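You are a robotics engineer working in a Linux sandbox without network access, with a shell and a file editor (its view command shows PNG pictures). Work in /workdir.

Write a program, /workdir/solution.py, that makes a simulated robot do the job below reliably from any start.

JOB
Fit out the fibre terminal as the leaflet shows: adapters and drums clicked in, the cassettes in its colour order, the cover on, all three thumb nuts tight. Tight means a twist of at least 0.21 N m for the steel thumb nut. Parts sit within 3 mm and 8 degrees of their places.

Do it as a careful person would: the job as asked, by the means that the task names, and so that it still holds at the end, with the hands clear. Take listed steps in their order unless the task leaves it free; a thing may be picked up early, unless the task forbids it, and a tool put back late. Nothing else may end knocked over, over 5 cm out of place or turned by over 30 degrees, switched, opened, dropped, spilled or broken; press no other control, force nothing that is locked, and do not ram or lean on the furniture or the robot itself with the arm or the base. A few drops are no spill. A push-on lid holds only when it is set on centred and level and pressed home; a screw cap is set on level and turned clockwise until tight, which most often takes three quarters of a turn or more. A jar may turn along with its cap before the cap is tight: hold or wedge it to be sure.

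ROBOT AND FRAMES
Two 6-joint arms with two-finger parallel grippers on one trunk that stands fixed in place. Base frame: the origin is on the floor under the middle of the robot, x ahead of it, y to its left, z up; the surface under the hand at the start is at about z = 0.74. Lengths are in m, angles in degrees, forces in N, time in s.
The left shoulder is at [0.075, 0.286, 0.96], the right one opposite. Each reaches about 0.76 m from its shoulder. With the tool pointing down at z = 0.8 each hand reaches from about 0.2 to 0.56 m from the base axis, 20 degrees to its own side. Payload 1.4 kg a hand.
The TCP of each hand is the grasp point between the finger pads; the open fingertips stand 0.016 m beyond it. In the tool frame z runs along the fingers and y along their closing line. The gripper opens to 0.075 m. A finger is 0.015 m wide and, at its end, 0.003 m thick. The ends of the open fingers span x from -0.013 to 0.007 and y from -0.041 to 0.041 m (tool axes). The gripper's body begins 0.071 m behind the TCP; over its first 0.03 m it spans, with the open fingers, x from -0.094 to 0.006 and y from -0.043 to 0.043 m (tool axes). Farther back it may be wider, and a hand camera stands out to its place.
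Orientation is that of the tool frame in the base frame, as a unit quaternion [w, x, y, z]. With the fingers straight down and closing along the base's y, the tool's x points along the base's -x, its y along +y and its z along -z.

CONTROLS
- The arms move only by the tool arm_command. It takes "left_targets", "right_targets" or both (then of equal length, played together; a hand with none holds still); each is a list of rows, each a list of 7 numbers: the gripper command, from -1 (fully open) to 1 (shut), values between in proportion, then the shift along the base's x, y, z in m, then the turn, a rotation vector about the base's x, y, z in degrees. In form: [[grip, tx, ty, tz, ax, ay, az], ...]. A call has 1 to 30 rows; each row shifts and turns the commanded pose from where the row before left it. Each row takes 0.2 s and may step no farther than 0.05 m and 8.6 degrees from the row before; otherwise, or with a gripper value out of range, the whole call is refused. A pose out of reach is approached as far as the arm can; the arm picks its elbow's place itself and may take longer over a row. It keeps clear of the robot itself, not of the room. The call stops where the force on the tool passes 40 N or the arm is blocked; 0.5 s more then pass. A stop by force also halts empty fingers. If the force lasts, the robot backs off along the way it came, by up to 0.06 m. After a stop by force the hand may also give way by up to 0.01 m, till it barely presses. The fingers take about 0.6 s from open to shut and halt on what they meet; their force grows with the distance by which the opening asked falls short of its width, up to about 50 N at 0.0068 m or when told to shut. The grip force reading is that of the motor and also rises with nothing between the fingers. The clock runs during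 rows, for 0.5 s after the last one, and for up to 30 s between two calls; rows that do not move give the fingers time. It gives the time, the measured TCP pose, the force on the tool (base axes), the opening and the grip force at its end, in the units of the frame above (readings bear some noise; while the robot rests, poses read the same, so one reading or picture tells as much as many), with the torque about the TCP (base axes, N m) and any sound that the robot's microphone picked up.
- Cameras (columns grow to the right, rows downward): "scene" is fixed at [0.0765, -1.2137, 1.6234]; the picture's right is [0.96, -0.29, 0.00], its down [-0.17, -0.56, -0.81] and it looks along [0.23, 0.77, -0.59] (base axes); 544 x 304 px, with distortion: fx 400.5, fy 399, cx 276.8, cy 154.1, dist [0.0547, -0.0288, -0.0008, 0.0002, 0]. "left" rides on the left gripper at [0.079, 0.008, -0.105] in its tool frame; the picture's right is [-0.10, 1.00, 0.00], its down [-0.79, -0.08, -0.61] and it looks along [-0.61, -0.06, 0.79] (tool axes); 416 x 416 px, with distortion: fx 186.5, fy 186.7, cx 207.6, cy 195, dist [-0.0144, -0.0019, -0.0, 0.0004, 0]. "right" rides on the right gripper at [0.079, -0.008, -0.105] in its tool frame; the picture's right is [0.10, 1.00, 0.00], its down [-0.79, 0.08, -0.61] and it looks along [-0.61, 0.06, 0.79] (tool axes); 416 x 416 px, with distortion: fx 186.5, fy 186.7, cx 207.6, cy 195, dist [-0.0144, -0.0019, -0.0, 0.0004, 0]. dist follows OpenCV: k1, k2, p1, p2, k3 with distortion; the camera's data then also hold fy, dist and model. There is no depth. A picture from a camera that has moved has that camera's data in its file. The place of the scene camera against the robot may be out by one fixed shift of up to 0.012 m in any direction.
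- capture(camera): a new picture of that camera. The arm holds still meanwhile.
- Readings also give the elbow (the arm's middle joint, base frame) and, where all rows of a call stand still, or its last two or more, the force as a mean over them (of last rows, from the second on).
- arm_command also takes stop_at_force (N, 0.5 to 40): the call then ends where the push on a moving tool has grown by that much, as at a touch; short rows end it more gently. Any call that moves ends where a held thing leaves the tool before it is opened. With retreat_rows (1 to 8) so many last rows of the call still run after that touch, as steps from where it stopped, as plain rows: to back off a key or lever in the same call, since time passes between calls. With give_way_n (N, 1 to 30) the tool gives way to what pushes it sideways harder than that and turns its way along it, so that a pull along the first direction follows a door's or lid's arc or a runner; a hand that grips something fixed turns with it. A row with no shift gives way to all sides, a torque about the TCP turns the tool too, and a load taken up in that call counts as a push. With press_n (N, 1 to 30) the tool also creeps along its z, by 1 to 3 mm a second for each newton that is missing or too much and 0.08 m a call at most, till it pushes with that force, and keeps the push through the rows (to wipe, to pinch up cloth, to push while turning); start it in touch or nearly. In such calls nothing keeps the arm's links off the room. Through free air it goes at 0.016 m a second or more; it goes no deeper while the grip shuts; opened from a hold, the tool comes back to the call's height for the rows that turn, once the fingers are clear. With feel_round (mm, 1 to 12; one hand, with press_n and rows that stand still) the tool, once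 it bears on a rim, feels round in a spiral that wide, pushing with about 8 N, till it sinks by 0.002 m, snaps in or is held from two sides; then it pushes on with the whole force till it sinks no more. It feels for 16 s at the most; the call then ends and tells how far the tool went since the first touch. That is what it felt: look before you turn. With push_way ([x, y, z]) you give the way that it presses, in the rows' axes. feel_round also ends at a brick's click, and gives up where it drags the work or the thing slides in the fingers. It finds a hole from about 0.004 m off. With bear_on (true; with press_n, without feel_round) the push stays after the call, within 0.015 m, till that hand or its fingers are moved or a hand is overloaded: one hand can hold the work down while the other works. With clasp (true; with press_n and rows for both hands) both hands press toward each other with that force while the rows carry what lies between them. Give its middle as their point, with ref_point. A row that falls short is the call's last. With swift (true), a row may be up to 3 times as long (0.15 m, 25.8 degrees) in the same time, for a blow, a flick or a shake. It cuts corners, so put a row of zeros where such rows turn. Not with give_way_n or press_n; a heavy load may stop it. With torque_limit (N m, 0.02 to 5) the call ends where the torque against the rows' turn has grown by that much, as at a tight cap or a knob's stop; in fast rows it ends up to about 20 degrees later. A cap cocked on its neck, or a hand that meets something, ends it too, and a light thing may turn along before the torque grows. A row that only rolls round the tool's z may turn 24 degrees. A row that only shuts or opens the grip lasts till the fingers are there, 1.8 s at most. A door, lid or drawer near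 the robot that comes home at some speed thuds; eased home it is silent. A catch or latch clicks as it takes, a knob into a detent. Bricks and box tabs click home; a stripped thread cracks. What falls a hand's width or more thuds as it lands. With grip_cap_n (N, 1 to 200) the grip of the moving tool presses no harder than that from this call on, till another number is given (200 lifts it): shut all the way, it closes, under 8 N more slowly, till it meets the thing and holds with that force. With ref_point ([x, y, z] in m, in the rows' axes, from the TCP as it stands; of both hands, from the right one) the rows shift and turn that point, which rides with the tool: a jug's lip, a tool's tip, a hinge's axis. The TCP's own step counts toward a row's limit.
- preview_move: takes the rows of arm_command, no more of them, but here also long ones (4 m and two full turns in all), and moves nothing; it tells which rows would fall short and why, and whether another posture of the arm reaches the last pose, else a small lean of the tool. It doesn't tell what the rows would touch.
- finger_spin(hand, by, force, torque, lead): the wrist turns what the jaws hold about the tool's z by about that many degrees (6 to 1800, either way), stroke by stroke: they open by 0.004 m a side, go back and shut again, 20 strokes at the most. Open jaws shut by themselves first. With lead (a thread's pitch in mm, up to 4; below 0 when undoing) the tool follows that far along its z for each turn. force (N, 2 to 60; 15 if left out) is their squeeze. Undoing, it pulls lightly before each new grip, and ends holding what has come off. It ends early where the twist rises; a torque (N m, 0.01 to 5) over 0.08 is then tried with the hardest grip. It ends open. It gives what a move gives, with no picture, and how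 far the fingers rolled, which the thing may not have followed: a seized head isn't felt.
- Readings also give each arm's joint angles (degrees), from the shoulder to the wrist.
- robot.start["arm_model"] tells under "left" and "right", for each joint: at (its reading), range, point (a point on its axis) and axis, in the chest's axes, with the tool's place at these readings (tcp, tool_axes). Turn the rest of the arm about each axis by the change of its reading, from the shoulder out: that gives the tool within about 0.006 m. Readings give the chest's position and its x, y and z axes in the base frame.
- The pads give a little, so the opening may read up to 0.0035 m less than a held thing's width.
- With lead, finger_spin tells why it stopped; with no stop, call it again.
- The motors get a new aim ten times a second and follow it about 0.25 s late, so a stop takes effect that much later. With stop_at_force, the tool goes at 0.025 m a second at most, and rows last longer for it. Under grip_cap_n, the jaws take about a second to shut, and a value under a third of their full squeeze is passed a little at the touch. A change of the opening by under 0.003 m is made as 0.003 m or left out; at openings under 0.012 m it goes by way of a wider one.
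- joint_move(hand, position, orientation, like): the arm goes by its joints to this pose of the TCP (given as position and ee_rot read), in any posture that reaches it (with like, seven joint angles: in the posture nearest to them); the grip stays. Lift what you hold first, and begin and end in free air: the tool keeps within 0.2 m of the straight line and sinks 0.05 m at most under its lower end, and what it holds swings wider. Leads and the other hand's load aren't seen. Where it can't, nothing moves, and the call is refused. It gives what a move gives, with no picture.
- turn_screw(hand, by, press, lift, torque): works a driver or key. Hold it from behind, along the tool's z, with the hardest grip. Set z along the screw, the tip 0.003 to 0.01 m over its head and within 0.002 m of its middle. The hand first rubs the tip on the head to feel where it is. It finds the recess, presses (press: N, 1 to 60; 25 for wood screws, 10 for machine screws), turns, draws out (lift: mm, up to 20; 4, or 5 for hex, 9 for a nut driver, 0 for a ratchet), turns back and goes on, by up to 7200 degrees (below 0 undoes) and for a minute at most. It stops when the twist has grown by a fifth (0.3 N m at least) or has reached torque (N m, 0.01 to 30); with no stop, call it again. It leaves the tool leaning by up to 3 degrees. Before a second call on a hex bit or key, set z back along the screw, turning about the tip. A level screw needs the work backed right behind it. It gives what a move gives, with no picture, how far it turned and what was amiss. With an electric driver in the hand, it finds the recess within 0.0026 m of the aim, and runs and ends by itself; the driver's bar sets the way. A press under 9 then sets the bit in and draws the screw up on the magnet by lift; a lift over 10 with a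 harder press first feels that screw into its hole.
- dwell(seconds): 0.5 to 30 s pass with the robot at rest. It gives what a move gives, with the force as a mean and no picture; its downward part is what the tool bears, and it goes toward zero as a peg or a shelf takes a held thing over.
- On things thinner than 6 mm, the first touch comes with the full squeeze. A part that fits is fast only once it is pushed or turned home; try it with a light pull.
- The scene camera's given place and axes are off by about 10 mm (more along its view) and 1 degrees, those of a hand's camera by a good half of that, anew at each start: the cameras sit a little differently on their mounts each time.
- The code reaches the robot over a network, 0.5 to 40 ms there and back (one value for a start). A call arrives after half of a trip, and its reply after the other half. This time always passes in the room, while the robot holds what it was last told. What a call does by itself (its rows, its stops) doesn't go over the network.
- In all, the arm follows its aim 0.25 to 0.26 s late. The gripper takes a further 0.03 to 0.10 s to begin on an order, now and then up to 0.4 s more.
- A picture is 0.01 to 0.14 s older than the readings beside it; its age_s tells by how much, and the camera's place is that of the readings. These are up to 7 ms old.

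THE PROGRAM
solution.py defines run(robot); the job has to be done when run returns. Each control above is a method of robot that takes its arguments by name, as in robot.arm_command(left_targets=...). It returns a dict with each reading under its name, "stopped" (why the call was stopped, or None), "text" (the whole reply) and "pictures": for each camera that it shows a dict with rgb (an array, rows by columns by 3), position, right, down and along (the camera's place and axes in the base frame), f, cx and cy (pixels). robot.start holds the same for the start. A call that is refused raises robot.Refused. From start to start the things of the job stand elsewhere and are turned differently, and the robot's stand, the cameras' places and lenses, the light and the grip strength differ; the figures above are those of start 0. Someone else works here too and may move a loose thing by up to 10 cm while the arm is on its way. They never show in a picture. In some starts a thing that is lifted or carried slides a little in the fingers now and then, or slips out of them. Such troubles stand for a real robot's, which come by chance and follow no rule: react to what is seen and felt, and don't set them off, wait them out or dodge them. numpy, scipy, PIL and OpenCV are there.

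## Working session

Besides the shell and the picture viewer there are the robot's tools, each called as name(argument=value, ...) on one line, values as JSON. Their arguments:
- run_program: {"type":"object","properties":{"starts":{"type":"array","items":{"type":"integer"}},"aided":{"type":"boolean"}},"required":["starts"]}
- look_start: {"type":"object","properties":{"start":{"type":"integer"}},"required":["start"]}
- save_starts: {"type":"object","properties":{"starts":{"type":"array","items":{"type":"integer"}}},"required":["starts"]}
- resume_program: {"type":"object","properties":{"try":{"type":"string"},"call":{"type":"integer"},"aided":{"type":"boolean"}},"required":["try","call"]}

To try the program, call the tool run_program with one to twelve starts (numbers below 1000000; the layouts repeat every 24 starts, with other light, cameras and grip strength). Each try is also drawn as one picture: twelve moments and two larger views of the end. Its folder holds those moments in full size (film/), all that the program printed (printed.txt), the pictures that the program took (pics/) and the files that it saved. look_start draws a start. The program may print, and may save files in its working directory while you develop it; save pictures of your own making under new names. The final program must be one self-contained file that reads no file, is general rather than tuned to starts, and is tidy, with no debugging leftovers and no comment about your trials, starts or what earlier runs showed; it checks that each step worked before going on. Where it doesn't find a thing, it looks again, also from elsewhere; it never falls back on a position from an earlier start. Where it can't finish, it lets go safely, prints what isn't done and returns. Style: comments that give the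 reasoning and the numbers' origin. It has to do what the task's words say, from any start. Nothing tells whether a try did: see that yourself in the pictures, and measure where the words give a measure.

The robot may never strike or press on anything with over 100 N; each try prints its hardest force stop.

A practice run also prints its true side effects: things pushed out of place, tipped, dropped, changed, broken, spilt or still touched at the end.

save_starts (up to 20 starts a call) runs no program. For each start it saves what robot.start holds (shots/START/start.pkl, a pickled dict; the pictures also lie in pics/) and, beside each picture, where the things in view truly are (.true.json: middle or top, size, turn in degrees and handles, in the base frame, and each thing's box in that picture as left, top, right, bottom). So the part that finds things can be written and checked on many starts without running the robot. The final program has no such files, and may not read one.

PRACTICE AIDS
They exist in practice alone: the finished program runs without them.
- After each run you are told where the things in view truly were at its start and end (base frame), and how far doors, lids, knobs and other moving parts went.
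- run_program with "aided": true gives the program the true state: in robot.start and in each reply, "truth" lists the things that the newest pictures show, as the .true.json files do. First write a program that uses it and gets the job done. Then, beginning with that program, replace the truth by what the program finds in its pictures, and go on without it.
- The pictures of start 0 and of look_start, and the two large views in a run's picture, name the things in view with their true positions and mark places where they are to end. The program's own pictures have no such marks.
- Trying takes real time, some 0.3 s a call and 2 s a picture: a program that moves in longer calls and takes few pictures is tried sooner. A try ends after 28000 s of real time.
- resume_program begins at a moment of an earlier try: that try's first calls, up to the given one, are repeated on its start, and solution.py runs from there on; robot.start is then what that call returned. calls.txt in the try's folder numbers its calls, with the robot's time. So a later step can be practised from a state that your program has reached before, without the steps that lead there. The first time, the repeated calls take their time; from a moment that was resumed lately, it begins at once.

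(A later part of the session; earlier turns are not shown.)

```bash
cd /workdir/runs; grep -n "" 013_start141/log.txt | grep -v "stock\|fit_arms" | tail -n 110 | cut -c1-260
```

```text
118:[335s p80] grip 55.0 [ 0.3  0.1 -0.1 -0.  -0.   0.1] 0.72 free [ 0.4  0.1 -0.1 -0.1 -0.   0.1] 0.73
119:[335s p80] housing [ 0.1  0.9  0.6 -0.1 -0.1  0.1] 0.78
120:[339s p81] grip 55.0 [-0.1 -0.   0.1 -0.  -0.1  0. ] 0.72 free [-0.2  0.   0.1 -0.1 -0.1  0. ] 0.72
121:[339s p81] housing [-0.5  0.4 -0.8 -0.1  0.2 -0.1] 0.75
122:[342s p81] landed [-2.9 -1.  19.  -0.2  0.9 -0.3] entered 28.4
123:[342s p82] grip 55.0 [-0.2  0.  -0.1  0.   0.1 -0. ] 0.65 free [-0.3 -0.1 -0.4 -0.1  0.5 -0.1] 0.65
124:[342s p82] housing [-2.8 -0.5 -0.9  0.2  0.   0.3] 0.71
125:[342s p82] inside [-0.1 -0.  19.6 -0.3  1.  -0.6]
126:[346s p82] push 6 [ 0.2  0.3 -1.4  0.   0.1 -0.3] [-7.7  4.2  6.4] 
127:[349s p83] housing [ 1.   0.7  3.2 -0.1 -0.4  0.2] 0.73
128:[349s p83] INSPECT orange cassette [ 0.4  0.4  0.2 -0.  -0.3 -0.7] 0.66
129:[349s p83] PLAN fit green cassette left 28 2.31 3.69
130:[353s p84] refind green cassette [ 1.1 -6.4  0.   0.   0.   3.1] 0.76
131:[357s p85] refind green cassette [ 0.2 -2.1  0.   0.   0.  -0.1] 0.73
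132:[362s p85] took green cassette error -1.21 55.4 [ 4.8  0.   0.6  0.  -1.   0. ]
133:[362s p86] grip 55.4 [ 1.4  0.4 -0.3  0.   0.4 -0.3] 0.51 free [ 4.4  0.2 -2.5 -0.  -0.2  1.2] 0.66
134:[366s p87] grip 55.4 [ 0.5  0.  -0.2  0.   0.2 -0. ] 0.64 free [ 0.6 -0.  -0.3  0.   0.2 -0. ] 0.64
135:[366s p87] housing [-0.4 -0.5  1.  -0.3 -0.2 -0.2] 0.78
136:[369s p88] grip 55.4 [-0.3 -0.1  0.1 -0.  -0.3 -0.1] 0.66 free [-0.2 -0.1  0.  -0.1 -0.3 -0.1] 0.67
137:[369s p88] housing [-0.1  0.6 -0.1 -0.   0.   0. ] 0.74
138:[373s p88] landed [-2.6 -0.6 11.7 -0.1  0.9 -0.3] entered 19.4
139:[373s p89] grip 55.4 [-0.2  0.  -0.1  0.   0.  -0. ] 0.63 free [-0.1 -0.  -0.1 -0.   0.  -0. ] 0.63
140:[373s p89] housing [-2.4 -0.  -0.2  0.2  0.   0.3] 0.71
141:[373s p89] inside [-0.  -0.1 11.7 -0.3  0.9 -0.6]
142:[376s p89] push 6 [ 0.5 -0.3 -2.  -0.1  0.1 -0.6] [-3.5  1.7  6.3] 
143:[379s p90] housing [ 0.8 -0.1  1.8 -0.1 -0.3 -0.1] 0.74
144:[379s p90] INSPECT green cassette [ 0.2  0.2  0.2  0.1  0.  -0.7] 0.65
145:[379s p90] PLAN stage brown cassette left 49 [695 309  52   0   0] -> [616 300   0   0   0] 19.2
146:[384s p91] refind brown cassette [ 0.7 -4.1  0.   0.   0.   1.1] 0.64
147:[384s p91] TROUBLE the brown cassette cannot be taken as planned
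148:[384s p91] PLAN rake brown cassette left [698 307  53   0   0] [-135.    -1.5    0. ] 154 -3.67
149:[393s p92] refind brown cassette [ 2.  -0.7  0.   0.   0.  -0.5] 0.73
150:[403s p92] raked brown cassette [-135.    -1.5    0. ] [ 2.4  2.5  2.2 -0.4  0.1  0.5]
152:[418s p95] PLAN fit brown cassette left 28 2.43 3.63
153:[425s p96] refind brown cassette [-0.7 -1.1  0.   0.   0.  -0.6] 0.64
154:[429s p97] refind brown cassette [-2.2 -0.6  0.   0.   0.   0.4] 0.67
155:[433s p97] took brown cassette error -1.19 55.4 [ 3.3  0.   0.4  0.  -0.7  0. ]
156:[434s p98] grip 55.4 [-0.7 -0.2  0.1 -0.1  0.6  0.6] 0.46 free [ 5.2 -0.1 -2.6  0.   0.1 -0.6] 0.55
157:[439s p99] grip 55.4 [0.1 0.  0.  0.  0.2 0. ] 0.57 free [ 5.4  0.  -2.7 -0.  -0.7 -1.2] 0.63
158:[439s p99] housing [-0.5 -2.3  1.  -0.3 -0.2 -0.1] 0.78
159:[439s p99] TROUBLE the brown cassette cannot be fitted as it is held
160:[442s p100] grip 55.4 [-0.1  0.   0.1 -0.  -0.1  0.1] 0.56 free [ 3.8 -0.  -2.4  0.1 -1.5 -1.2] 0.67
161:[447s p101] refind brown cassette [ 1.6 -0.4  0.   0.   0.  -1.6] 0.66
162:[447s p101] PLAN fit brown cassette left 28 2.19 3.63
163:[450s p102] refind brown cassette [-0.8  0.9  0.   0.   0.  -0.1] 0.67
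164:[454s p103] refind brown cassette [-0.6 -0.2  0.   0.   0.   0.1] 0.7
165:[458s p103] took brown cassette error -0.99 55.0 [ 6.9  0.   0.7  0.  -1.3  0. ]
166:[459s p104] grip 55.0 [-0.7 -0.3  0.   0.   1.2  0.6] 0.5 free [ 3.7 -0.1 -2.6  0.   0.  -0.4] 0.68
167:[462s p105] grip 55.0 [ 0.2  0.   0.  -0.  -0.1 -0. ] 0.68 free [ 0.2  0.   0.  -0.  -0.1 -0. ] 0.68
168:[462s p105] housing [-0.4  0.9 -0.5  0.   0.  -0. ] 0.79
169:[465s p106] grip 55.0 [-0.3 -0.   0.1 -0.  -0.2  0. ] 0.65 free [-0.4 -0.   0.2 -0.  -0.2  0. ] 0.65
170:[465s p106] housing [-0.1 -0.3  0.5  0.1 -0.1  0. ] 0.72
171:[468s p106] landed [-0.7 -0.7  4.8 -0.1  0.7 -0.1] entered 10.4
172:[468s p107] grip 55.0 [-0.1  0.  -0.   0.   0.1  0. ] 0.64 free [-0.1  0.  -0.1 -0.   0.1  0.1] 0.64
173:[468s p107] housing [-0.8 -0.8  0.2 -0.1  0.   0.1] 0.71
174:[468s p107] inside [ 0.   0.1  4.6 -0.   0.7 -0.1]
175:[471s p107] push 6 [ 0.6  1.7 -2.3 -0.1  0.3  0.1] [-5.7  4.2  5. ] 
176:[474s p108] housing [ 0.6 -0.3  0.7 -0.  -0.1 -0.1] 0.75
177:[474s p108] INSPECT brown cassette [ 0.4  0.   0.3  0.7 -0.2  0.2] 0.61
178:[474s p108] PLAN fit stack nut right 16 0.84 3.29
179:[481s p109] refind thumb nut [-2.4  1.1  0.   0.   0.   0. ] 0.83
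180:[483s p110] refind thumb nut [-0.9  0.6  0.   0.   0.   0. ] 0.79
181:[488s p110] took thumb nut error -1.03 26.5 [-2.7  0.  -0.5  0.  -0.   0. ]
182:[489s p111] grip 26.5 [ 0.8  0.  -0.  -0.   2.4 -0. ] 0.97 free [ 1.5  0.  -0.7 -0.1  2.5  0. ] 0.95
183:[493s p112] grip 26.5 [-0.1 -0.  -0.  -0.   0.1 -0. ] 0.87 free [ -5.1  -0.2   3.8   0.1 -21.9   0. ] 0.7
184:[493s p112] housing [-1.2  3.4 -0.2  0.1  0.   0.4] 0.86
185:[496s p113] grip 26.5 [-0.2  0.1 -0.  -0.   0.6 -0. ] 0.73 free [-0.1  0.1 -0.2 -0.1  0.9 -0. ] 0.73
186:[496s p113] housing [-1.2 -0.   0.1 -0.   0.   0.1] 0.85
187:[499s p113] landed [-1.9 -0.   6.4  0.1  0.9  0.1] entered 5.5
188:[499s p114] grip 26.1 [-0.9  0.  -0.  -0.   1.3 -0. ] 0.88 free [ 5.4  0.  -3.9 -0.1 -6.   0. ] 0.81
189:[499s p114] housing [-0.4 -0.6 -0.5 -0.1  0.1  0.2] 0.83
190:[499s p114] rested [-2.2 -0.1  7.2  0.   2.1 -0.1]
191:[503s p114] wiggled [-2.1  0.3  7.  -0.   1.  -0. ]
192:[506s p114] wiggled [-2.   0.4  7.  -0.1  0.9  0. ]
193:[509s p114] wiggled [-0.7  0.2  7.2 -0.1  0.5  0. ]
194:[511s p115] grip 26.1 [-0.3 -0.   0.  -0.   0.7 -0. ] 0.85 free [ 6.3  0.  -3.9 -0.  -6.5  0. ] 0.76
195:[511s p115] housing [-1.2 -2.9  1.8  0.1 -0.2  0.6] 0.84
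196:[514s p115] landed [-5.3  0.1  6.4 -0.1  3.5 -0.2] entered 5.5
197:[514s p116] grip 26.1 [ 0.1 -0.1  0.   0.  -0.7 -0. ] 0.85 free [ 7.8  0.1 -4.3 -0.  -9.  -0. ] 0.76
198:[514s p116] housing [-1.3 -1.9 -1.   0.   0.1  0.3] 0.84
199:[514s p116] rested [-2.3 -0.2  7.2 -0.1  2.8 -0.5]
200:[518s p116] wiggled [-2.1  0.1  7.3 -0.   2.9 -0.2]
201:[521s p116] wiggled [-1.9  1.9  7.9 -0.1  2.7  0.2]
202:[524s p116] wiggled [-3.6  0.4  7.3 -0.3  3.3  0.1]
203:[525s p117] grip 26.1 [ 0.2 -0.  -0.1  0.  -0.7  0. ] 0.81 free [ 8.   0.1 -4.6 -0.1 -9.4 -0. ] 0.74
204:[525s p117] housing [-3.1  1.8  4.6  0.3  1.  -0.6] 0.86
205:[529s p117] landed [-2.2 -3.2  4.1 -0.4  3.5  0.2] entered 5.5
206:[529s p118] grip 26.1 [ 0.3 -0.  -0.1  0.  -1.1  0. ] 0.83 free [ 7.1  0.2 -4.  -0.1 -9.7 -0. ] 0.78
207:[529s p118] housing [ 2.5 -2.1 -2.7 -0.2 -0.4 -0.6] 0.83
208:[529s p118] inside [-2.  -0.3  7.2 -0.   2.4  0.8]
209:[531s p119] grip 26.1 [-0.1  0.   0.   0.  -0.2  0. ] 0.83 free [ 7.4  0.2 -4.6 -0.1 -8.8 -0. ] 0.74
210:[531s p119] housing [ 1.5  3.1  4.9  1.1  0.5 -0.2] 0.68
211:[531s p119] housing [ 2.6  5.1  3.4  0.8  0.1 -1.1] 0.57
212:[536s p119] landed [-3.6 -2.8  3.4 -0.3  3.7  0.2] entered 5.5
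213:[536s p120] grip 26.1 [ 0.2  0.  -0.1  0.  -0.3  0. ] 0.8 free [ 7.5  0.2 -4.6 -0.1 -8.9 -0. ] 0.75
214:[536s p120] housing [ 0.5 -4.  -3.4 -1.1  0.5 -0.7] 0.83
215:[536s p120] inside [-2.  -0.3  7.2 -0.2  2.2  0.8]
216:[537s p121] grip 26.1 [ 0.  -0.   0.   0.  -0.2  0. ] 0.93 free [-1.9 -0.   1.3  0.   0.6  0. ] 0.91
217:[537s p121] housing [ 0.4  1.3  3.8  0.2  0.6 -0.3] 0.67
218:[537s p121] housing [ 0.4  1.3  3.8  0.2  0.6 -0.3] 0.67
219:[541s p121] landed [-1.1 -3.2  4.1 -0.4  3.   0.1] entered 5.5
220:[541s p122] grip 26.1 [ 0.  -0.   0.   0.  -0.6  0. ] 0.89 free [ 6.6  0.1 -3.9 -0.1 -9.4 -0. ] 0.78
221:[541s p122] housing [ 2.7 -1.4 -2.8 -0.  -0.4 -0.8] 0.85
222:[541s p122] inside [-2.1 -0.3  7.4 -0.   2.6  0.9]
223:[543s p122] TROUBLE the stack nut does not enter its guides
224:[546s p123] grip 26.1 [ 1.4  0.1  0.2 -0.  -5.5 -0. ] 0.84 free [  4.2   0.2  -0.5  -0.2 -10.2  -0. ] 0.99
225:[549s p123] TROUBLE the right arm stopped in row 3 (right hand): the force on the tool passed its limit at 44 N (the readings are from after the stop); the commanded pose is now the measured one
226:[553s p124] grip 26.1 [ 3.3 -0.  -0.1  0.  -2.   0. ] 0.58 free [ -0.3  -0.3   6.9   0.1 -22.2   0. ] 0.76
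227:[558s p125] refind thumb nut [-0.7  0.3  0.   0.   0.   0. ] 0.8
228:[558s p125] cpu 109.3 wall 1420.78
```

```bash
cd /workdir/runs; grep -v "stock\|fit_arms" 013_start120/log.txt | awk '/PLAN fit .* nut/{f=1} f' | grep -v "] grip " | head -120 | cut -c1-230
```

```text
[147s p35] PLAN fit right cover nut right 8 0.0 2.44
[153s p36] refind thumb nut [-2.3 -0.5  0.   0.   0.   0. ] 0.81
[155s p37] refind thumb nut [ 0.3 -0.5  0.   0.   0.   0. ] 0.82
[161s p37] took thumb nut error 2.11 26.8 [-1.7  0.  -0.5  0.   0.1  0. ]
[166s p39] housing [ 1.4 -0.6  0.4  0.   0.2  0.1] 0.63
[169s p40] housing [ 1.   0.1 -0.2  0.   0.1 -0. ] 0.66
[172s p40] landed [-1.9  0.2  6.2  0.   0.4 -0.3] entered 5.6
[172s p41] housing [ 0.5 -0.6 -0.9 -0.2 -0.  -0.1] 0.68
[172s p41] rested [-1.8  0.5  7.3 -0.   1.8 -0.2]
[175s p41] wiggled [-1.6  1.5  7.1 -0.   0.3  0.1]
[179s p41] wiggled [-1.4  0.5  7.4  0.1  0.2 -0. ]
[182s p41] wiggled [ 1.3  0.8  7.7  0.1 -0.4  0.1]
[183s p42] housing [ 0.3  1.1  0.9  0.1 -0.   0.2] 0.68
[186s p42] landed [-2.  -0.1  6.6  0.1  0.9 -0.1] entered 5.6
[186s p43] housing [ 0.7 -0.3 -0.7 -0.1  0.   0.1] 0.66
[186s p43] rested [-1.2  0.6  7.3  0.   0.5 -0.2]
[190s p43] wiggled [-1.3  0.8  7.   0.1  0.7 -0.1]
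[193s p43] wiggled [-1.3  0.5  7.   0.2  0.5  0. ]
[196s p43] wiggled [-0.4  0.4  7.1  0.   0.4  0. ]
[197s p44] housing [ 1.3 -0.   0.5  0.1  0.1 -0.1] 0.65
[201s p44] landed [-2.6  0.   6.7 -0.1  0.8 -0. ] entered 5.6
[201s p45] housing [ 0.8 -1.  -0.4  0.4 -0.4 -0.3] 0.62
[201s p45] rested [-0.5 -0.3  7.3  0.5  1.   0.2]
[204s p45] wiggled [-0.3  0.7  7.5  0.4  0.4  0. ]
[208s p45] wiggled [-0.3  1.2  7.3  0.4  0.4 -0. ]
[211s p45] wiggled [-0.4  0.1  7.3  0.5  0.3 -0.2]
[212s p46] housing [-0.4 -0.6  0.6 -0.1  0.3  0.2] 0.63
[215s p46] landed [-3.  -0.1  6.7  0.1  1.  -0.2] entered 5.6
[215s p47] housing [ 1.1  0.2 -0.2  0.2 -0.4 -0.5] 0.63
[215s p47] rested [-3.   0.1  7.3  0.5  0.8  0.4]
[219s p47] wiggled [ 1.8  0.4  6.7  0.1 -0.2 -0. ]
[222s p47] wiggled [ 1.5 -0.3  6.6  0.1  0.  -0. ]
[226s p47] wiggled [ 3.6 -0.3  6.2  0.  -0.4  0. ]
[227s p48] housing [-0.5  1.2  0.7  0.1 -0.   0.8] 0.63
[231s p48] landed [-5.8  1.   5.3  0.   1.6 -0.1] entered 5.6
[231s p49] housing [ 0.5  0.8 -1.2 -0.5  0.4  0.2] 0.69
[231s p49] inside [-7.1  2.6  7.2 -0.5  1.2 -0.3]
[232s p49] TROUBLE the right cover nut does not enter its guides
[239s p51] refind thumb nut [-0.8  0.3  0.   0.   0.   0. ] 0.77
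[239s p51] PLAN fit right cover nut right 8 0.03 2.45
[242s p52] refind thumb nut [-0.1  0.   0.   0.   0.   0. ] 0.81
[243s p53] refind thumb nut [0.6 0.3 0.  0.  0.  0. ] 0.84
[249s p53] took thumb nut error -0.25 26.3 [-1.3  0.  -0.3  0.  -0.   0. ]
[252s p55] housing [-1.5 -1.1  0.8  0.3 -0.  -0.2] 0.62
[255s p56] housing [ 0.3 -0.1 -0.2  0.1 -0.2  0.1] 0.62
[258s p56] landed [-2.1  0.6  6.6 -0.   0.3 -0.3] entered 5.6
[258s p57] housing [-0.1  0.5 -1.1 -0.3  0.2  0.2] 0.63
[258s p57] rested [-3.   1.3  7.3 -0.3  0.2 -0.5]
[262s p57] wiggled [ 1.5 -0.7  6.9 -0.3 -0.5 -0.3]
[265s p57] wiggled [ 1.7 -1.4  6.1 -0.4 -0.6 -0.3]
[268s p57] wiggled [ 2.2 -0.   6.3 -0.4 -0.5 -0.1]
[269s p58] housing [ 0.  -1.3  1.6  0.5 -0.4 -0.2] 0.59
[269s p58] housing [ 0.  -1.3  1.6  0.5 -0.4 -0.2] 0.59
[274s p58] landed [-3.7  1.4  5.2  0.1  0.9 -0. ] entered 5.6
[274s p59] housing [ 0.1  0.2 -1.6 -0.3  0.4  0.2] 0.65
[274s p59] inside [-4.6  2.2  7.5 -0.3  0.8 -0.3]
[276s p60] housing [-0.1  2.4 -1.   0.   0.7  0.4] 0.51
[276s p60] housing [-0.1  2.4 -1.   0.   0.7  0.4] 0.51
[280s p60] landed [-0.2  0.3  9.8 -0.1  0.3 -0.1] entered 5.6
[280s p61] housing [ 1.6 -2.   1.3  0.3 -1.1 -0.8] 0.57
[280s p61] housing [ 1.7 -2.   1.4  0.3 -1.  -0.8] 0.58
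[280s p61] rested [ 3.  -0.3  7.3  0.9  0.4  0.6]
[285s p61] wiggled [ 3.  -0.1  7.4  0.2 -0.7 -0.1]
[288s p61] wiggled [-1.3 -0.6  5.8  0.4  0.4 -0.3]
[291s p61] wiggled [-1.  -0.8  5.3  0.3  0.2 -0.3]
[291s p62] housing [ 0.8 -0.9 -0.4 -0.5  0.3 -0.2] 0.65
[291s p62] inside [-0.   0.2  6.3 -0.2  0.8 -0.1]
[291s p62] stroke [210.   0.] 105.0 8
[291s p62] NUT right cover nut cap 14 tilt 8
[291s p62] start at [-0.7  3.   7. ] 104.9 lag -0.3 w [-2.6 -0.7 -5.1 50.5] m -0.04 26.0 ['taken']
[295s p62] s0 at [1.4 2.3 7.2] 53.2 lag 0.8 w [ -2.   -1.6  -4.4 -47.2] m 0.09 26.5 []
[297s p62] s0 at [ 2.9 -0.1  6.5] 0.5 lag 0.5 w [-4.3 -1.7 -4.4  5.1] m 0.08 26.5 []
[298s p62] total 112.5
[298s p63] housing [-0.1  0.8  0.8 -0.5  0.1 -0.3] 0.6
[298s p63] height [-0.1 -0.5  5.   0.5  0.9 -0. ] 0.84
[298s p63] truth []
[307s p63] regrip at [ 1.5  0.7 -1.2] -150.2 lag -0.2 w [-3.1 -1.   0.5 89.6] m -0.05 26.8 []
[309s p63] s1 at [ 2.8 -1.7 -1.7] 158.0 lag 0.5 w [ -2.   -0.3  -2.4 -70.9] m 0.05 26.8 []
[311s p63] s1 at [ 1.  -3.3 -1.5] 105.7 lag 0.7 w [ -0.5  -0.8  -2.4 -83.5] m 0.08 26.8 []
[313s p63] s1 at [-1.  -2.8 -1.5] 53.3 lag 0.8 w [  -4.7   -1.6   -2.8 -133.6] m 0.06 26.5 []
[315s p63] s1 at [-2.6 -1.3 -1.6] 0.9 lag 0.9 w [  -7.8   -2.    -3.  -190.5] m 0.16 26.5 []
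[316s p63] total 330.0
[324s p63] regrip at [ 1.5  0.4 -0.8] -150.3 lag -0.3 w [ -6.3  -1.8  -0.1 150.1] m -0.02 26.8 []
[326s p63] s2 at [ 2.9 -1.2 -0.3] 158.0 lag 0.5 w [ -0.4  -0.2  -0.7 -70.4] m 0.08 26.8 []
[328s p63] s2 at [ 1.3 -3.2 -0.7] 105.3 lag 0.3 w [  0.7  -0.8  -0.5 -27.5] m 0.02 26.8 []
[330s p63] s2 at [-1.  -3.4 -1.3] 53.0 lag 0.5 w [  -7.5   -2.1   -1.4 -106.6] m 0.02 26.8 []
[332s p63] s2 at [-2.3 -0.8 -1. ] 0.6 lag 0.6 w [  -4.9   -1.7   -0.8 -107.6] m 0.03 26.8 []
[334s p63] total 547.5
[334s p64] housing [ 1.  -1.1 -0.1  0.2 -0.3 -0.2] 0.65
[334s p64] height [-0.   0.   3.8 -0.3  1.2  0. ] 0.84
[334s p64] truth []
[342s p64] regrip at [ 1.1  0.5 -1. ] -150.1 lag -0.1 w [-1.9 -1.1  0.6 88.5] m 0.01 26.8 []
[344s p64] s3 at [ 2.6 -1.2 -0.8] 158.0 lag 0.5 w [ -0.1  -0.2  -0.5 -70.7] m 0.08 26.8 []
[346s p64] s3 at [ 0.  -3.2 -1.3] 105.6 lag 0.6 w [ -2.5  -1.8  -0.7 -57.8] m 0.04 26.8 []
[348s p64] s3 at [-0.7 -2.6 -1.3] 53.2 lag 0.7 w [  -6.2   -1.8   -1.1 -124. ] m 0.06 26.8 []
[350s p64] s3 at [-1.7 -1.3 -1.4] 0.8 lag 0.8 w [ -10.3   -2.1   -1.4 -207.8] m 0.06 26.8 []
[352s p64] total 765.0
[352s p65] housing [-0.2  0.7  0.8 -0.1 -0.  -0.1] 0.53
[352s p65] housing [-0.2  0.7  0.8 -0.1 -0.  -0.1] 0.53
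[352s p65] height [-0.  -0.6  2.6  1.1  1.4 -0. ] 0.84
[352s p65] truth []
[359s p65] hard at [ 2.2  1.  -0.7] -173.1 lag -0.6 w [ -6.4  -2.1  -0.1 221.8] m -0.03 26.5 []
[360s p65] twist200 at [ 2.1  0.1 -1.9] -173.9 lag -0.8 w [-5.5 -1.9 -7.5 28.7] m 0.02 26.5 []
[361s p65] twist300 at [ 2.8  0.4 -1.9] -175.3 lag -1.4 w [-3.2 -1.4 -7.1  8.2] m 0.1 26.5 []
[361s p65] twist300 at [ 3.5 -0.  -2. ] -176.5 lag -1.1 w [ -3.5  -0.8  -7.2 -69.3] m 0.01 26.5 []
[362s p65] twist400 at [ 3.9  0.2 -2. ] -178.5 lag -2.1 w [ -2.6  -0.9  -7.  -11.8] m 0.05 26.5 []
[363s p65] twist400 at [ 4.   0.1 -2. ] 179.6 lag -1.9 w [ -1.3  -0.4  -6.8 -68.7] m 0.0 26.5 []
[364s p65] twist400 at [ 2.  -0.2 -1.8] 177.6 lag -2.0 w [-1.8 -1.6 -7.  -1.8] m 0.03 26.5 []
[364s p65] eased at [ 3.1 -0.2 -0.9] 177.5 lag -0.1 w [-1.4 -0.5  0.6 43.3] m -0.01 26.5 []
[366s p65] truth []
[366s p66] housing [-2.5 -1.5  1.  -0.4  1.7  0.9] 0.67
[366s p66] INSPECT right cover nut [-0.3 -0.5  6.7  3.4 -3.4  0. ] 0.79
[366s p66] PLAN fit left cover nut right 16 0.86 4.3
[369s p67] refind thumb nut [-0.2 -1.3  0.   0.   0.   0. ] 0.86
[372s p68] refind thumb nut [ 0.4 -0.1  0.   0.   0.   0. ] 0.92
[377s p68] took thumb nut error 6.52 26.0 [-0.1  0.  -0.7  0.   0.6  0. ]
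[382s p70] housing [-0.   2.   0.8  0.2  0.5 -0.2] 0.65
[384s p71] housing [0.2 1.5 0.7 0.3 0.2 0.1] 0.61
[387s p71] landed [-2.6 -0.7  5.7 -0.2  0.6 -0. ] entered 5.6
[387s p72] housing [ 0.4 -0.3 -0.6 -0.1 -0.4 -0.4] 0.57
```

```bash
cd /workdir/runs; for s in 139 125; do echo == $s; grep -v "stock\|fit_arms" 013_start$s/log.txt | awk '/PLAN fit .* nut/{f=1} f' | grep -v "] grip \|] housing\|truth \[\]\|total" | cut -c1-420 | head -70; done
```

```text
== 139
[443s p88] PLAN fit stack nut left 0 0.83 4.29
[446s p89] refind thumb nut [3.3 2.8 0.  0.  0.  0. ] 0.86
[448s p90] refind thumb nut [0.5 0.8 0.  0.  0.  0. ] 0.81
[454s p90] took thumb nut error 0.35 26.2 [ 1.1  0.   0.9  0.  -0.4  0. ]
[466s p93] landed [ 0.9 -0.4  4.3  0.1  0.5 -0. ] entered 5.5
[466s p94] inside [0.7 0.1 4.5 0.2 1.7 0.1]
[466s p94] stroke [120. -90.] 15.0 0
[466s p94] NUT stack nut cap 22 tilt 0
[466s p94] start at [-1.1 -0.6  3.6] 15.1 lag -0.0 w [14.  -6.7  0.  56.2] m 0.0 26.0 ['taken']
[495s p94] spin at [-1.8 -1.3 -0.8] -106.4 lag -121.5 w [  339.   -224.3    23.7 39000.2] m 0.03 27.0 ['fingers rolled: 103.0', 'strokes: 5', 'stopped: the arm has no room for the strokes']
[495s p95] height [-0.   0.   5.5  0.9 -0.5  0. ] 0.86
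[529s p95] spin at [-3.1 -9.1 -6.7] -107.4 lag -122.5 w [  345.4  -235.6    19.5 41147.1] m 0.05 24.5 ['fingers rolled: 3.0', 'strokes: 3', 'stopped: the arm has no room for the strokes']
[529s p96] height [-0.  -0.1  5.6  0.7 -0.1 -0. ] 0.8
[553s p96] spin at [ 0.5 -9.9 -4.9] -107.0 lag -122.1 w [  350.1  -239.5    20.6 41714.6] m 0.11 16.0 ['fingers rolled: 1.0', 'strokes: 1', 'stopped: the grip shut on nothing']
[553s p97] height [-0.1 -0.1  5.5  0.1 -0.1  0. ] 0.67
[576s p97] spin at [  7.9 -12.4  -2. ] -108.2 lag -123.3 w [  330.4  -230.2    22.7 41016. ] m 0.0 0.0 ['fingers rolled: 1.0', 'strokes: 1', 'stopped: the grip shut on nothing']
[576s p98] height [ 0.3  0.4  6.9 -2.6  1.9 -0. ] 0.73
[579s p99] INSPECT stack nut [ 0.   0.1  6.4 -1.7  1.2  0. ] 0.75
[587s p99] cpu 100.99 wall 1633.04
== 125
[507s p95] PLAN fit stack nut right 8 0.05 3.28
[512s p96] refind thumb nut [-0.5 -1.1  0.   0.   0.   0. ] 0.84
[515s p97] refind thumb nut [0.2 0.4 0.  0.  0.  0. ] 0.86
[520s p97] took thumb nut error -0.69 26.4 [-0.2  0.   0.6  0.  -0.3  0. ]
[532s p100] landed [-0.1  1.2 10.   0.3 -0.6  0.2] entered 5.5
[532s p101] rested [ 4.6 -0.1  7.2  0.3 -0.6  0.1]
[535s p101] wiggled [ 1.3 -0.8  8.  -0.1 -0.8 -0. ]
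[538s p101] wiggled [-0.5 -0.9  7.4  0.  -0.6 -0. ]
[541s p101] wiggled [-0.5 -1.7  7.6 -0.2 -0.6  0. ]
[546s p102] landed [-0.7  0.7  5.5 -0.2  0.3  0.1] entered 5.5
[546s p103] inside [-0.2  0.1  5.9 -0.1  1.2 -0. ]
[546s p103] stroke [225.  15.] 120.0 8
[546s p103] NUT stack nut cap 8 tilt 8
[546s p103] start at [ 0.8 -0.9  9.8] 120.0 lag 0.1 w [-15.8  -6.3  -5.3 -49.8] m 0.01 26.2 ['taken']
[550s p103] s0 at [-0.5 -1.7  9.2] 68.0 lag 0.5 w [ -31.4  -13.4   -7.4 -172.3] m 0.08 26.6 []
[552s p103] s0 at [-2.2 -1.1  9.2] 15.9 lag 0.9 w [ -25.2  -10.4   -6.4 -282.6] m 0.03 26.6 []
[554s p104] height [-0.   0.   5.7 -0.3  0.9  0. ] 0.89
[561s p104] hard at [ 0.5  0.5 -0.5] -157.8 lag -0.3 w [-28.8 -12.1  -2.4 291.1] m -0.05 26.4 []
[562s p104] twist200 at [ 0.6 -0.  -2.3] -158.5 lag -0.7 w [-17.1  -6.9  -8.2  46.6] m 0.03 26.4 []
[562s p104] twist300 at [ 0.9 -0.1 -2.1] -159.8 lag -1.3 w [-19.7  -8.1  -8.6  55.6] m 0.04 26.4 []
[563s p104] twist300 at [ 2.   0.2 -2.5] -161.1 lag -1.3 w [-11.3  -4.   -7.5 -29. ] m 0.06 26.4 []
[564s p104] twist400 at [ 2.1  0.  -2.4] -163.1 lag -2.0 w [-19.   -7.8  -8.4  67. ] m 0.02 26.4 []
[565s p104] twist400 at [ 1.5  0.2 -2.1] -164.9 lag -1.8 w [-13.   -5.1  -7.8 -10.5] m 0.07 26.4 []
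[566s p104] twist400 at [ 1.3  0.3 -1.9] -166.9 lag -2.0 w [-18.8  -7.9  -8.6  72.2] m 0.05 26.4 []
[566s p104] twist550 at [ 1.6  0.2 -1.8] -169.9 lag -3.0 w [-14.8  -6.4  -8.   59.2] m 0.08 26.4 []
[567s p104] twist700 at [ 2.5  0.2 -2.3] -173.4 lag -3.6 w [-23.1  -9.9  -8.9  55. ] m -0.02 26.4 []
[568s p104] twist900 at [ 2.8  0.3 -2.5] -178.3 lag -4.8 w [-21.   -9.1  -8.6  27.9] m 0.07 26.4 []
[569s p104] twist1200 at [ 3.   0.1 -2.4] 175.2 lag -6.5 w [ -11.1   -4.7   -7.3 -105. ] m 0.06 26.4 []
[569s p104] eased at [ 1.  -0.2 -0.3] 175.2 lag -0.1 w [ -0.6   0.7   1.1 -22.8] m 0.02 26.4 []
[571s p105] INSPECT stack nut [ 0.3  0.1  6.2 -1.2  3.2  0. ] 0.72
[575s p105] cpu 107.18 wall 1309.38
```

```bash
cd /workdir/runs; for s in 128 137 135 138; do echo == $s; grep -v "stock\|fit_arms" 013_start$s/log.txt | awk '/PLAN fit .* nut/{f=1} f' | grep  "landed\|rested\|inside\|height\|NUT\|stroke\|TROUBLE\|total\|INSPECT\|twist400\|twist1200\|wiggled" | cut -c1-130 | sed 's/  */ /g' | awk '{printf "%s | ", $0} NR%3==0{print ""}' | head -24; done
```

```text
== 128
[183s p45] landed [-1.2 1.3 5.7 -0.2 0.3 -0.1] entered 5.6 | [183s p46] rested [-0.1 0.8 7.3 -0.1 1.9 0.1] | [187s p46] wiggled [-0.1 -0.1 7.3 0. 0.1 -0.1] | 
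[190s p46] wiggled [ 0. 0.1 7.2 0.1 0. -0.1] | [193s p46] wiggled [ 1.3 0. 7.4 0.1 0.1 -0.1] | [198s p47] landed [-2.5 0.7 5.7 0. 1. 0.1] entered 5.6 | 
[198s p48] rested [ 0.1 -0.3 7.3 0.3 2.1 0.7] | [202s p48] wiggled [ 0.2 -0.9 7.6 0.1 0.5 -0. ] | [205s p48] wiggled [ 0.4 -0.5 7.7 0.3 0.3 0. ] | 
[208s p48] wiggled [-4. -1.8 7.2 0.2 1.1 0. ] | [214s p49] landed [-1. 1.1 7.2 0.2 0.6 0.2] entered 5.6 | [214s p50] rested [ 0.1 -0.4 7.3 0.1 2.2 0.3] | 
[218s p50] wiggled [ 0. -1.4 7. 0.1 0.5 -0.2] | [221s p50] wiggled [ 1. -0.4 7.3 0.1 0.5 -0.2] | [224s p50] wiggled [ 2.1 -1. 7. -0. 0.1 -0.2] | 
[229s p51] landed [-2.7 1.3 7.9 -0.1 1. -0.1] entered 5.6 | [229s p52] rested [-2.3 2.8 7.3 -0. 0.5 0.1] | [233s p52] wiggled [ 0.2 -0.7 6.7 -0.3 0.1 -0.2] | 
[236s p52] wiggled [ 0.4 0.6 6.6 -0.3 0.3 0.1] | [239s p52] wiggled [ 1.4 -0.9 6.7 -0.3 -0.1 -0.1] | [244s p53] landed [-3.6 0.8 7.4 -0. 1. -0.1] entered 5.6 | 
[244s p54] rested [-0.5 0.6 7.3 -0.3 1.4 -0.2] | [248s p54] wiggled [ 2.8 1. 7. -0.3 -0.2 0. ] | [251s p54] wiggled [ 2.1 0.4 6.8 -0.1 -0.1 -0. ] | 
[254s p54] wiggled [ 2.1 1. 6.8 -0. -0.4 -0.1] | [255s p54] TROUBLE the right cover nut does not enter its guides | [284s p61] landed [-0.7 0.5 8.2 -0.1 0.3 0.2] entered 5.6 | 
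[284s p62] rested [ 1.5 -0.3 7.3 0.1 0.7 0.3] | [289s p62] wiggled [ 0.1 -0. 7.3 0. 0.2 -0.1] | [292s p62] wiggled [ 5.6 0.4 6.5 0.1 -0.8 -0. ] | 
[295s p62] wiggled [ 4.4 1.1 5.6 -0.1 -0.7 0. ] | [300s p63] landed [-3.7 0.9 4.2 0.2 1.1 -0. ] entered 5.6 | [300s p64] inside [-3.6 0.6 5.2 0.3 1.4 -0. ] | 
[306s p65] landed [-3.3 -0.4 4. 0.2 0.7 -0.2] entered 5.6 | [306s p66] inside [-2.7 0.8 4.9 0.2 0.3 -0.1] | [306s p66] stroke [225. 15.] 120.0 8 | 
[306s p66] NUT right cover nut cap 8 tilt 8 | [314s p66] total 112.5 | [314s p67] height [-0. -0. 1.4 0.7 -0.5 -0. ] 0.37 | 
[334s p67] total 330.0 | [334s p68] height [ 0. -0.1 3.5 0.8 -0.1 -0. ] 0.26 | [345s p68] twist400 at [2.1 1.1 2.1] -163.3 lag -1.9 w [ -4.4 -1.4 -8.3 -103.2] m 0.03 0.0 [] | 
[345s p68] twist400 at [2.1 1.5 2.3] -165.2 lag -1.9 w [ -2.1 -0.2 -7.9 -117.1] m 0.05 0.0 [] | [346s p68] twist400 at [2.1 1.4 2.2] -167.2 lag -2.0 w [ 0.2 0.9 -7.5 -119.4] m 0.03 0.0 [] | [349s p69] INSPECT right cover nut [ 0. 0. -2.9 -0.1 0.3 0. ] 0.08 | 
[401s p79] landed [-1.4 -1.4 6.7 -0.3 0.3 0. ] entered 5.6 | [401s p80] rested [-0.2 -0.8 7.3 -0.3 1.4 0.3] | [405s p80] wiggled [-0.5 -1.5 7.4 -0.2 0. 0.1] | 
[408s p80] wiggled [-0.4 -1.8 7.4 -0.1 -0.1 0.1] | [411s p80] wiggled [-0. 0. 7.4 -0.1 -0.2 0. ] | [416s p81] landed [-1. -0.5 6.9 0. 0.5 0. ] entered 5.6 | 
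[416s p82] rested [ 0.8 -0.7 7.3 0.2 1.6 -0.1] | [420s p82] wiggled [ 1.1 -0.7 7.1 0. -0.2 -0. ] | [424s p82] wiggled [ 1.1 -0.5 7.1 0.1 -0.2 0.1] | 
[427s p82] wiggled [ 1.8 -0.5 6.7 -0. 0.2 -0.1] | [432s p83] landed [-3.7 -0.2 7. 0.1 1.1 -0.2] entered 5.6 | [432s p84] rested [-3.3 1.1 7.3 -0. 1.7 0.1] | 
[437s p84] wiggled [-1.5 -1.4 6.2 -0.1 0.5 -0. ] | [440s p84] wiggled [-1.6 -1. 6.3 -0.1 0.4 0. ] | [443s p84] wiggled [-1.5 0.2 5.5 -0.1 0.5 0.1] | 
[443s p85] inside [-0.1 -0.4 6. 0.1 0.5 -0.5] | [443s p85] stroke [180. -30.] 75.0 8 | [443s p85] NUT left cover nut cap 14 tilt 8 | 
[451s p85] total 112.5 | [451s p86] height [-0. -0.5 8.5 1.7 -0.7 -0. ] 0.52 | [462s p86] twist400 at [ 2.5 -1.8 1.1] 151.4 lag -1.9 w [ -1.6 1.2 -7. -103.4] m 0.06 26.5 [] | 
[463s p86] twist400 at [ 3. -2. 1.] 149.5 lag -2.0 w [ -1.5 1.4 -6.9 -105.6] m 0.02 26.5 [] | [464s p86] twist400 at [ 3.6 -1.9 1.3] 147.6 lag -1.9 w [ -0. 1.2 -6.8 -147. ] m 0.05 26.5 [] | [466s p87] INSPECT left cover nut [ 0.2 0.1 4.2 -0.6 -1. -0. ] 0.8 | 
== 137
[240s p49] landed [-1.4 -0.3 5.1 0.2 1. -0.1] entered 5.6 | [240s p50] inside [-1.3 0.5 6.8 0.1 1.5 -0. ] | [240s p50] stroke [180. -30.] 75.0 16 | 
[240s p50] NUT right cover nut cap 8 tilt 16 | [249s p50] total 112.5 | [249s p51] height [-0. -0.4 6.1 1.2 0.4 0. ] 0.88 | 
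[260s p51] twist400 at [7.3 6.8 4.9] 151.8 lag -1.6 w [ -10.6 0.1 -9.2 -322.2] m 0.03 26.2 [] | [260s p51] twist400 at [7.5 7.4 5.3] 149.8 lag -2.0 w [ -1.4 0.2 -7.5 -50.3] m 0.02 26.2 [] | [261s p51] twist400 at [6.8 7.3 5.7] 148.0 lag -1.8 w [ -13.8 0.2 -10. -383.4] m 0.02 26.2 [] | 
[264s p51] twist1200 at [6.7 4.6 5.2] 131.1 lag -6.3 w [ -9.9 -0.6 -9. -313.4] m 0.08 26.0 [] | [267s p52] INSPECT right cover nut [-0.4 -0.3 4.4 0.4 -1.9 -0. ] 0.72 | [274s p54] TROUBLE the thumb nut is not where it was | 
[320s p65] landed [-2.6 0.4 4.8 0.2 1.3 0.1] entered 5.6 | [320s p66] inside [-0.7 -0.2 6.1 0.1 1.9 -0.2] | [320s p66] stroke [180. 30.] 105.0 16 | 
[320s p66] NUT left cover nut cap 14 tilt 16 | [327s p66] total 82.5 | [327s p67] height [ 0.2 -0. 5.8 0.2 0.4 -0. ] 0.84 | 
[340s p67] total 187.5 | [340s p68] height [ 0.3 -0. 5.4 -0.2 0.1 -0. ] 0.82 | [347s p68] twist400 at [-1.9 2.7 7.8] 153.9 lag -1.2 w [ 3.6 1.4 -6.9 -97.3] m 0.03 26.8 [] | 
[348s p68] twist400 at [-1.9 3.3 8.2] 152.2 lag -1.7 w [ -11.9 -6.7 -10.5 -353.2] m 0.04 26.8 [] | [348s p68] twist400 at [-2. 3. 8.] 150.4 lag -1.8 w [ 18.2 8.6 -3.7 334.3] m 0.1 26.8 [] | [351s p68] twist1200 at [-0.3 3.8 8. ] 134.3 lag -6.1 w [ 4.9 0.9 -6.6 -63.4] m 0.05 26.8 [] | 
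[354s p69] INSPECT left cover nut [-0.1 -0.2 5.3 -0.3 -1.3 0. ] 0.79 | == 135
[200s p45] landed [-0.3 0.4 4.7 -0.1 0.4 -0. ] entered 5.6 | [200s p46] inside [ 0.7 -0.1 5.5 -0.1 1.2 0.2] | [200s p46] stroke [210. 0.] 105.0 8 | 
[200s p46] NUT right cover nut cap 14 tilt 8 | [207s p46] total 112.5 | [207s p47] height [-0.2 -0. 5.6 -0.5 0.8 -0. ] 0.92 | 
[224s p47] total 330.0 | [242s p47] total 547.5 | [242s p48] height [ 0.1 -0.2 4.8 -0.3 2. -0. ] 0.89 | 
[260s p48] total 765.0 | [272s p48] total 825.0 | [272s p49] height [-0.1 -0.2 3.1 -0.4 -1.9 0. ] 0.87 | 
[278s p49] twist400 at [ 0.8 -1.8 -3.2] -178.2 lag -1.7 w [ 8.8 1.7 -5.1 -166.6] m 0.06 26.2 [] | [279s p49] twist400 at [ 0.9 -1.5 -3. ] 179.7 lag -2.0 w [ 9.5 1.8 -5. -124.5] m 0.04 26.2 [] | [279s p49] twist400 at [ 0.9 -1.6 -3.1] 177.7 lag -2.0 w [ 11.2 2.2 -4.7 -142.5] m 0.04 26.2 [] | 
[282s p49] twist1200 at [ 2.1 -1.5 -2.9] 159.9 lag -6.6 w [ 16.6 3.1 -3.8 -201.1] m 0.04 26.2 [] | [285s p50] INSPECT right cover nut [-0. -0.5 3.3 0.6 -2.3 0. ] 0.93 | [332s p60] landed [-1.3 0.5 6. 0.2 0.4 -0.1] entered 5.6 | 
[332s p61] rested [-1. -0.5 7.3 0.5 1.4 -0.4] | [336s p61] wiggled [-0.8 0.5 6.8 0.4 0.1 -0.3] | [339s p61] wiggled [-0.9 -0.9 6.4 0.3 0.1 -0.2] | 
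[342s p61] wiggled [-0.3 0.2 6.6 0.4 -0.1 -0.3] | [348s p62] landed [-4.2 -0.8 6.2 -0. 1.7 -0.3] entered 5.6 | [348s p63] rested [-3. 0.1 7.3 -0.1 1.8 -0.7] | 
[352s p63] wiggled [-3.2 0.1 7.4 -0.1 1.6 -0.1] | [355s p63] wiggled [-3.2 0.6 6.8 -0.1 1.4 -0.2] | [358s p63] wiggled [-3. -1.4 7.2 0.1 1.6 -0.3] | 
[363s p64] landed [-3.1 -0.3 6.9 0.1 1.1 -0.1] entered 5.6 | [363s p65] rested [-2.9 -0.1 7.3 0. 2.4 -0.1] | [367s p65] wiggled [-2.8 -0.2 7. -0. 1.1 -0.2] | 
[370s p65] wiggled [-2.4 -1.1 7.7 0. 1. -0.2] | [373s p65] wiggled [-1.9 -1.1 7.3 0.1 0.5 -0.2] | [378s p66] landed [-2.9 -1.5 6.8 0.2 1.3 -0.3] entered 5.6 | 
[378s p67] rested [-3. -0.1 7.3 0.1 2.2 -0.3] | [382s p67] wiggled [-3. 0. 6.9 0.1 1.3 -0.2] | [385s p67] wiggled [-2.4 0. 7.7 0.1 1.1 -0. ] | 
[388s p67] wiggled [-2.4 -0.2 7.4 0.2 1.1 -0.1] | [393s p68] landed [-3.8 -0.5 6.1 0.3 1.6 -0.2] entered 5.6 | [393s p69] rested [-2.5 0.5 7.3 0. 1.7 -0.6] | 
[397s p69] wiggled [-2.4 0.2 7.2 0. 1.2 -0. ] | [400s p69] wiggled [-1.6 0.2 7.5 0.2 1. 0.1] | [403s p69] wiggled [-2.1 -0.1 7.7 0.2 1.2 0. ] | 
[404s p69] TROUBLE the left cover nut does not enter its guides | [428s p73] TROUBLE the jaws did not shut properly on the thumb nut | [442s p75] TROUBLE the jaws did not shut properly on the thumb nut | 
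[456s p77] TROUBLE the jaws did not shut properly on the thumb nut | [470s p79] TROUBLE the jaws did not shut properly on the thumb nut | [485s p81] TROUBLE the jaws did not shut properly on the thumb nut | 
[500s p83] TROUBLE the jaws did not shut properly on the thumb nut | [514s p85] TROUBLE the jaws did not shut properly on the thumb nut | [528s p87] TROUBLE the jaws did not shut properly on the thumb nut | 
== 138
[395s p94] TROUBLE the thumb nut is not where it was | [413s p98] TROUBLE the thumb nut is not where it was | [422s p101] TROUBLE the thumb nut is not to be seen | 
[459s p114] TROUBLE the thumb nut is not where it was | [482s p118] TROUBLE the thumb nut is not where it was | [495s p121] TROUBLE the thumb nut is not to be seen | 
[530s p134] TROUBLE the thumb nut is not where it was | 
```

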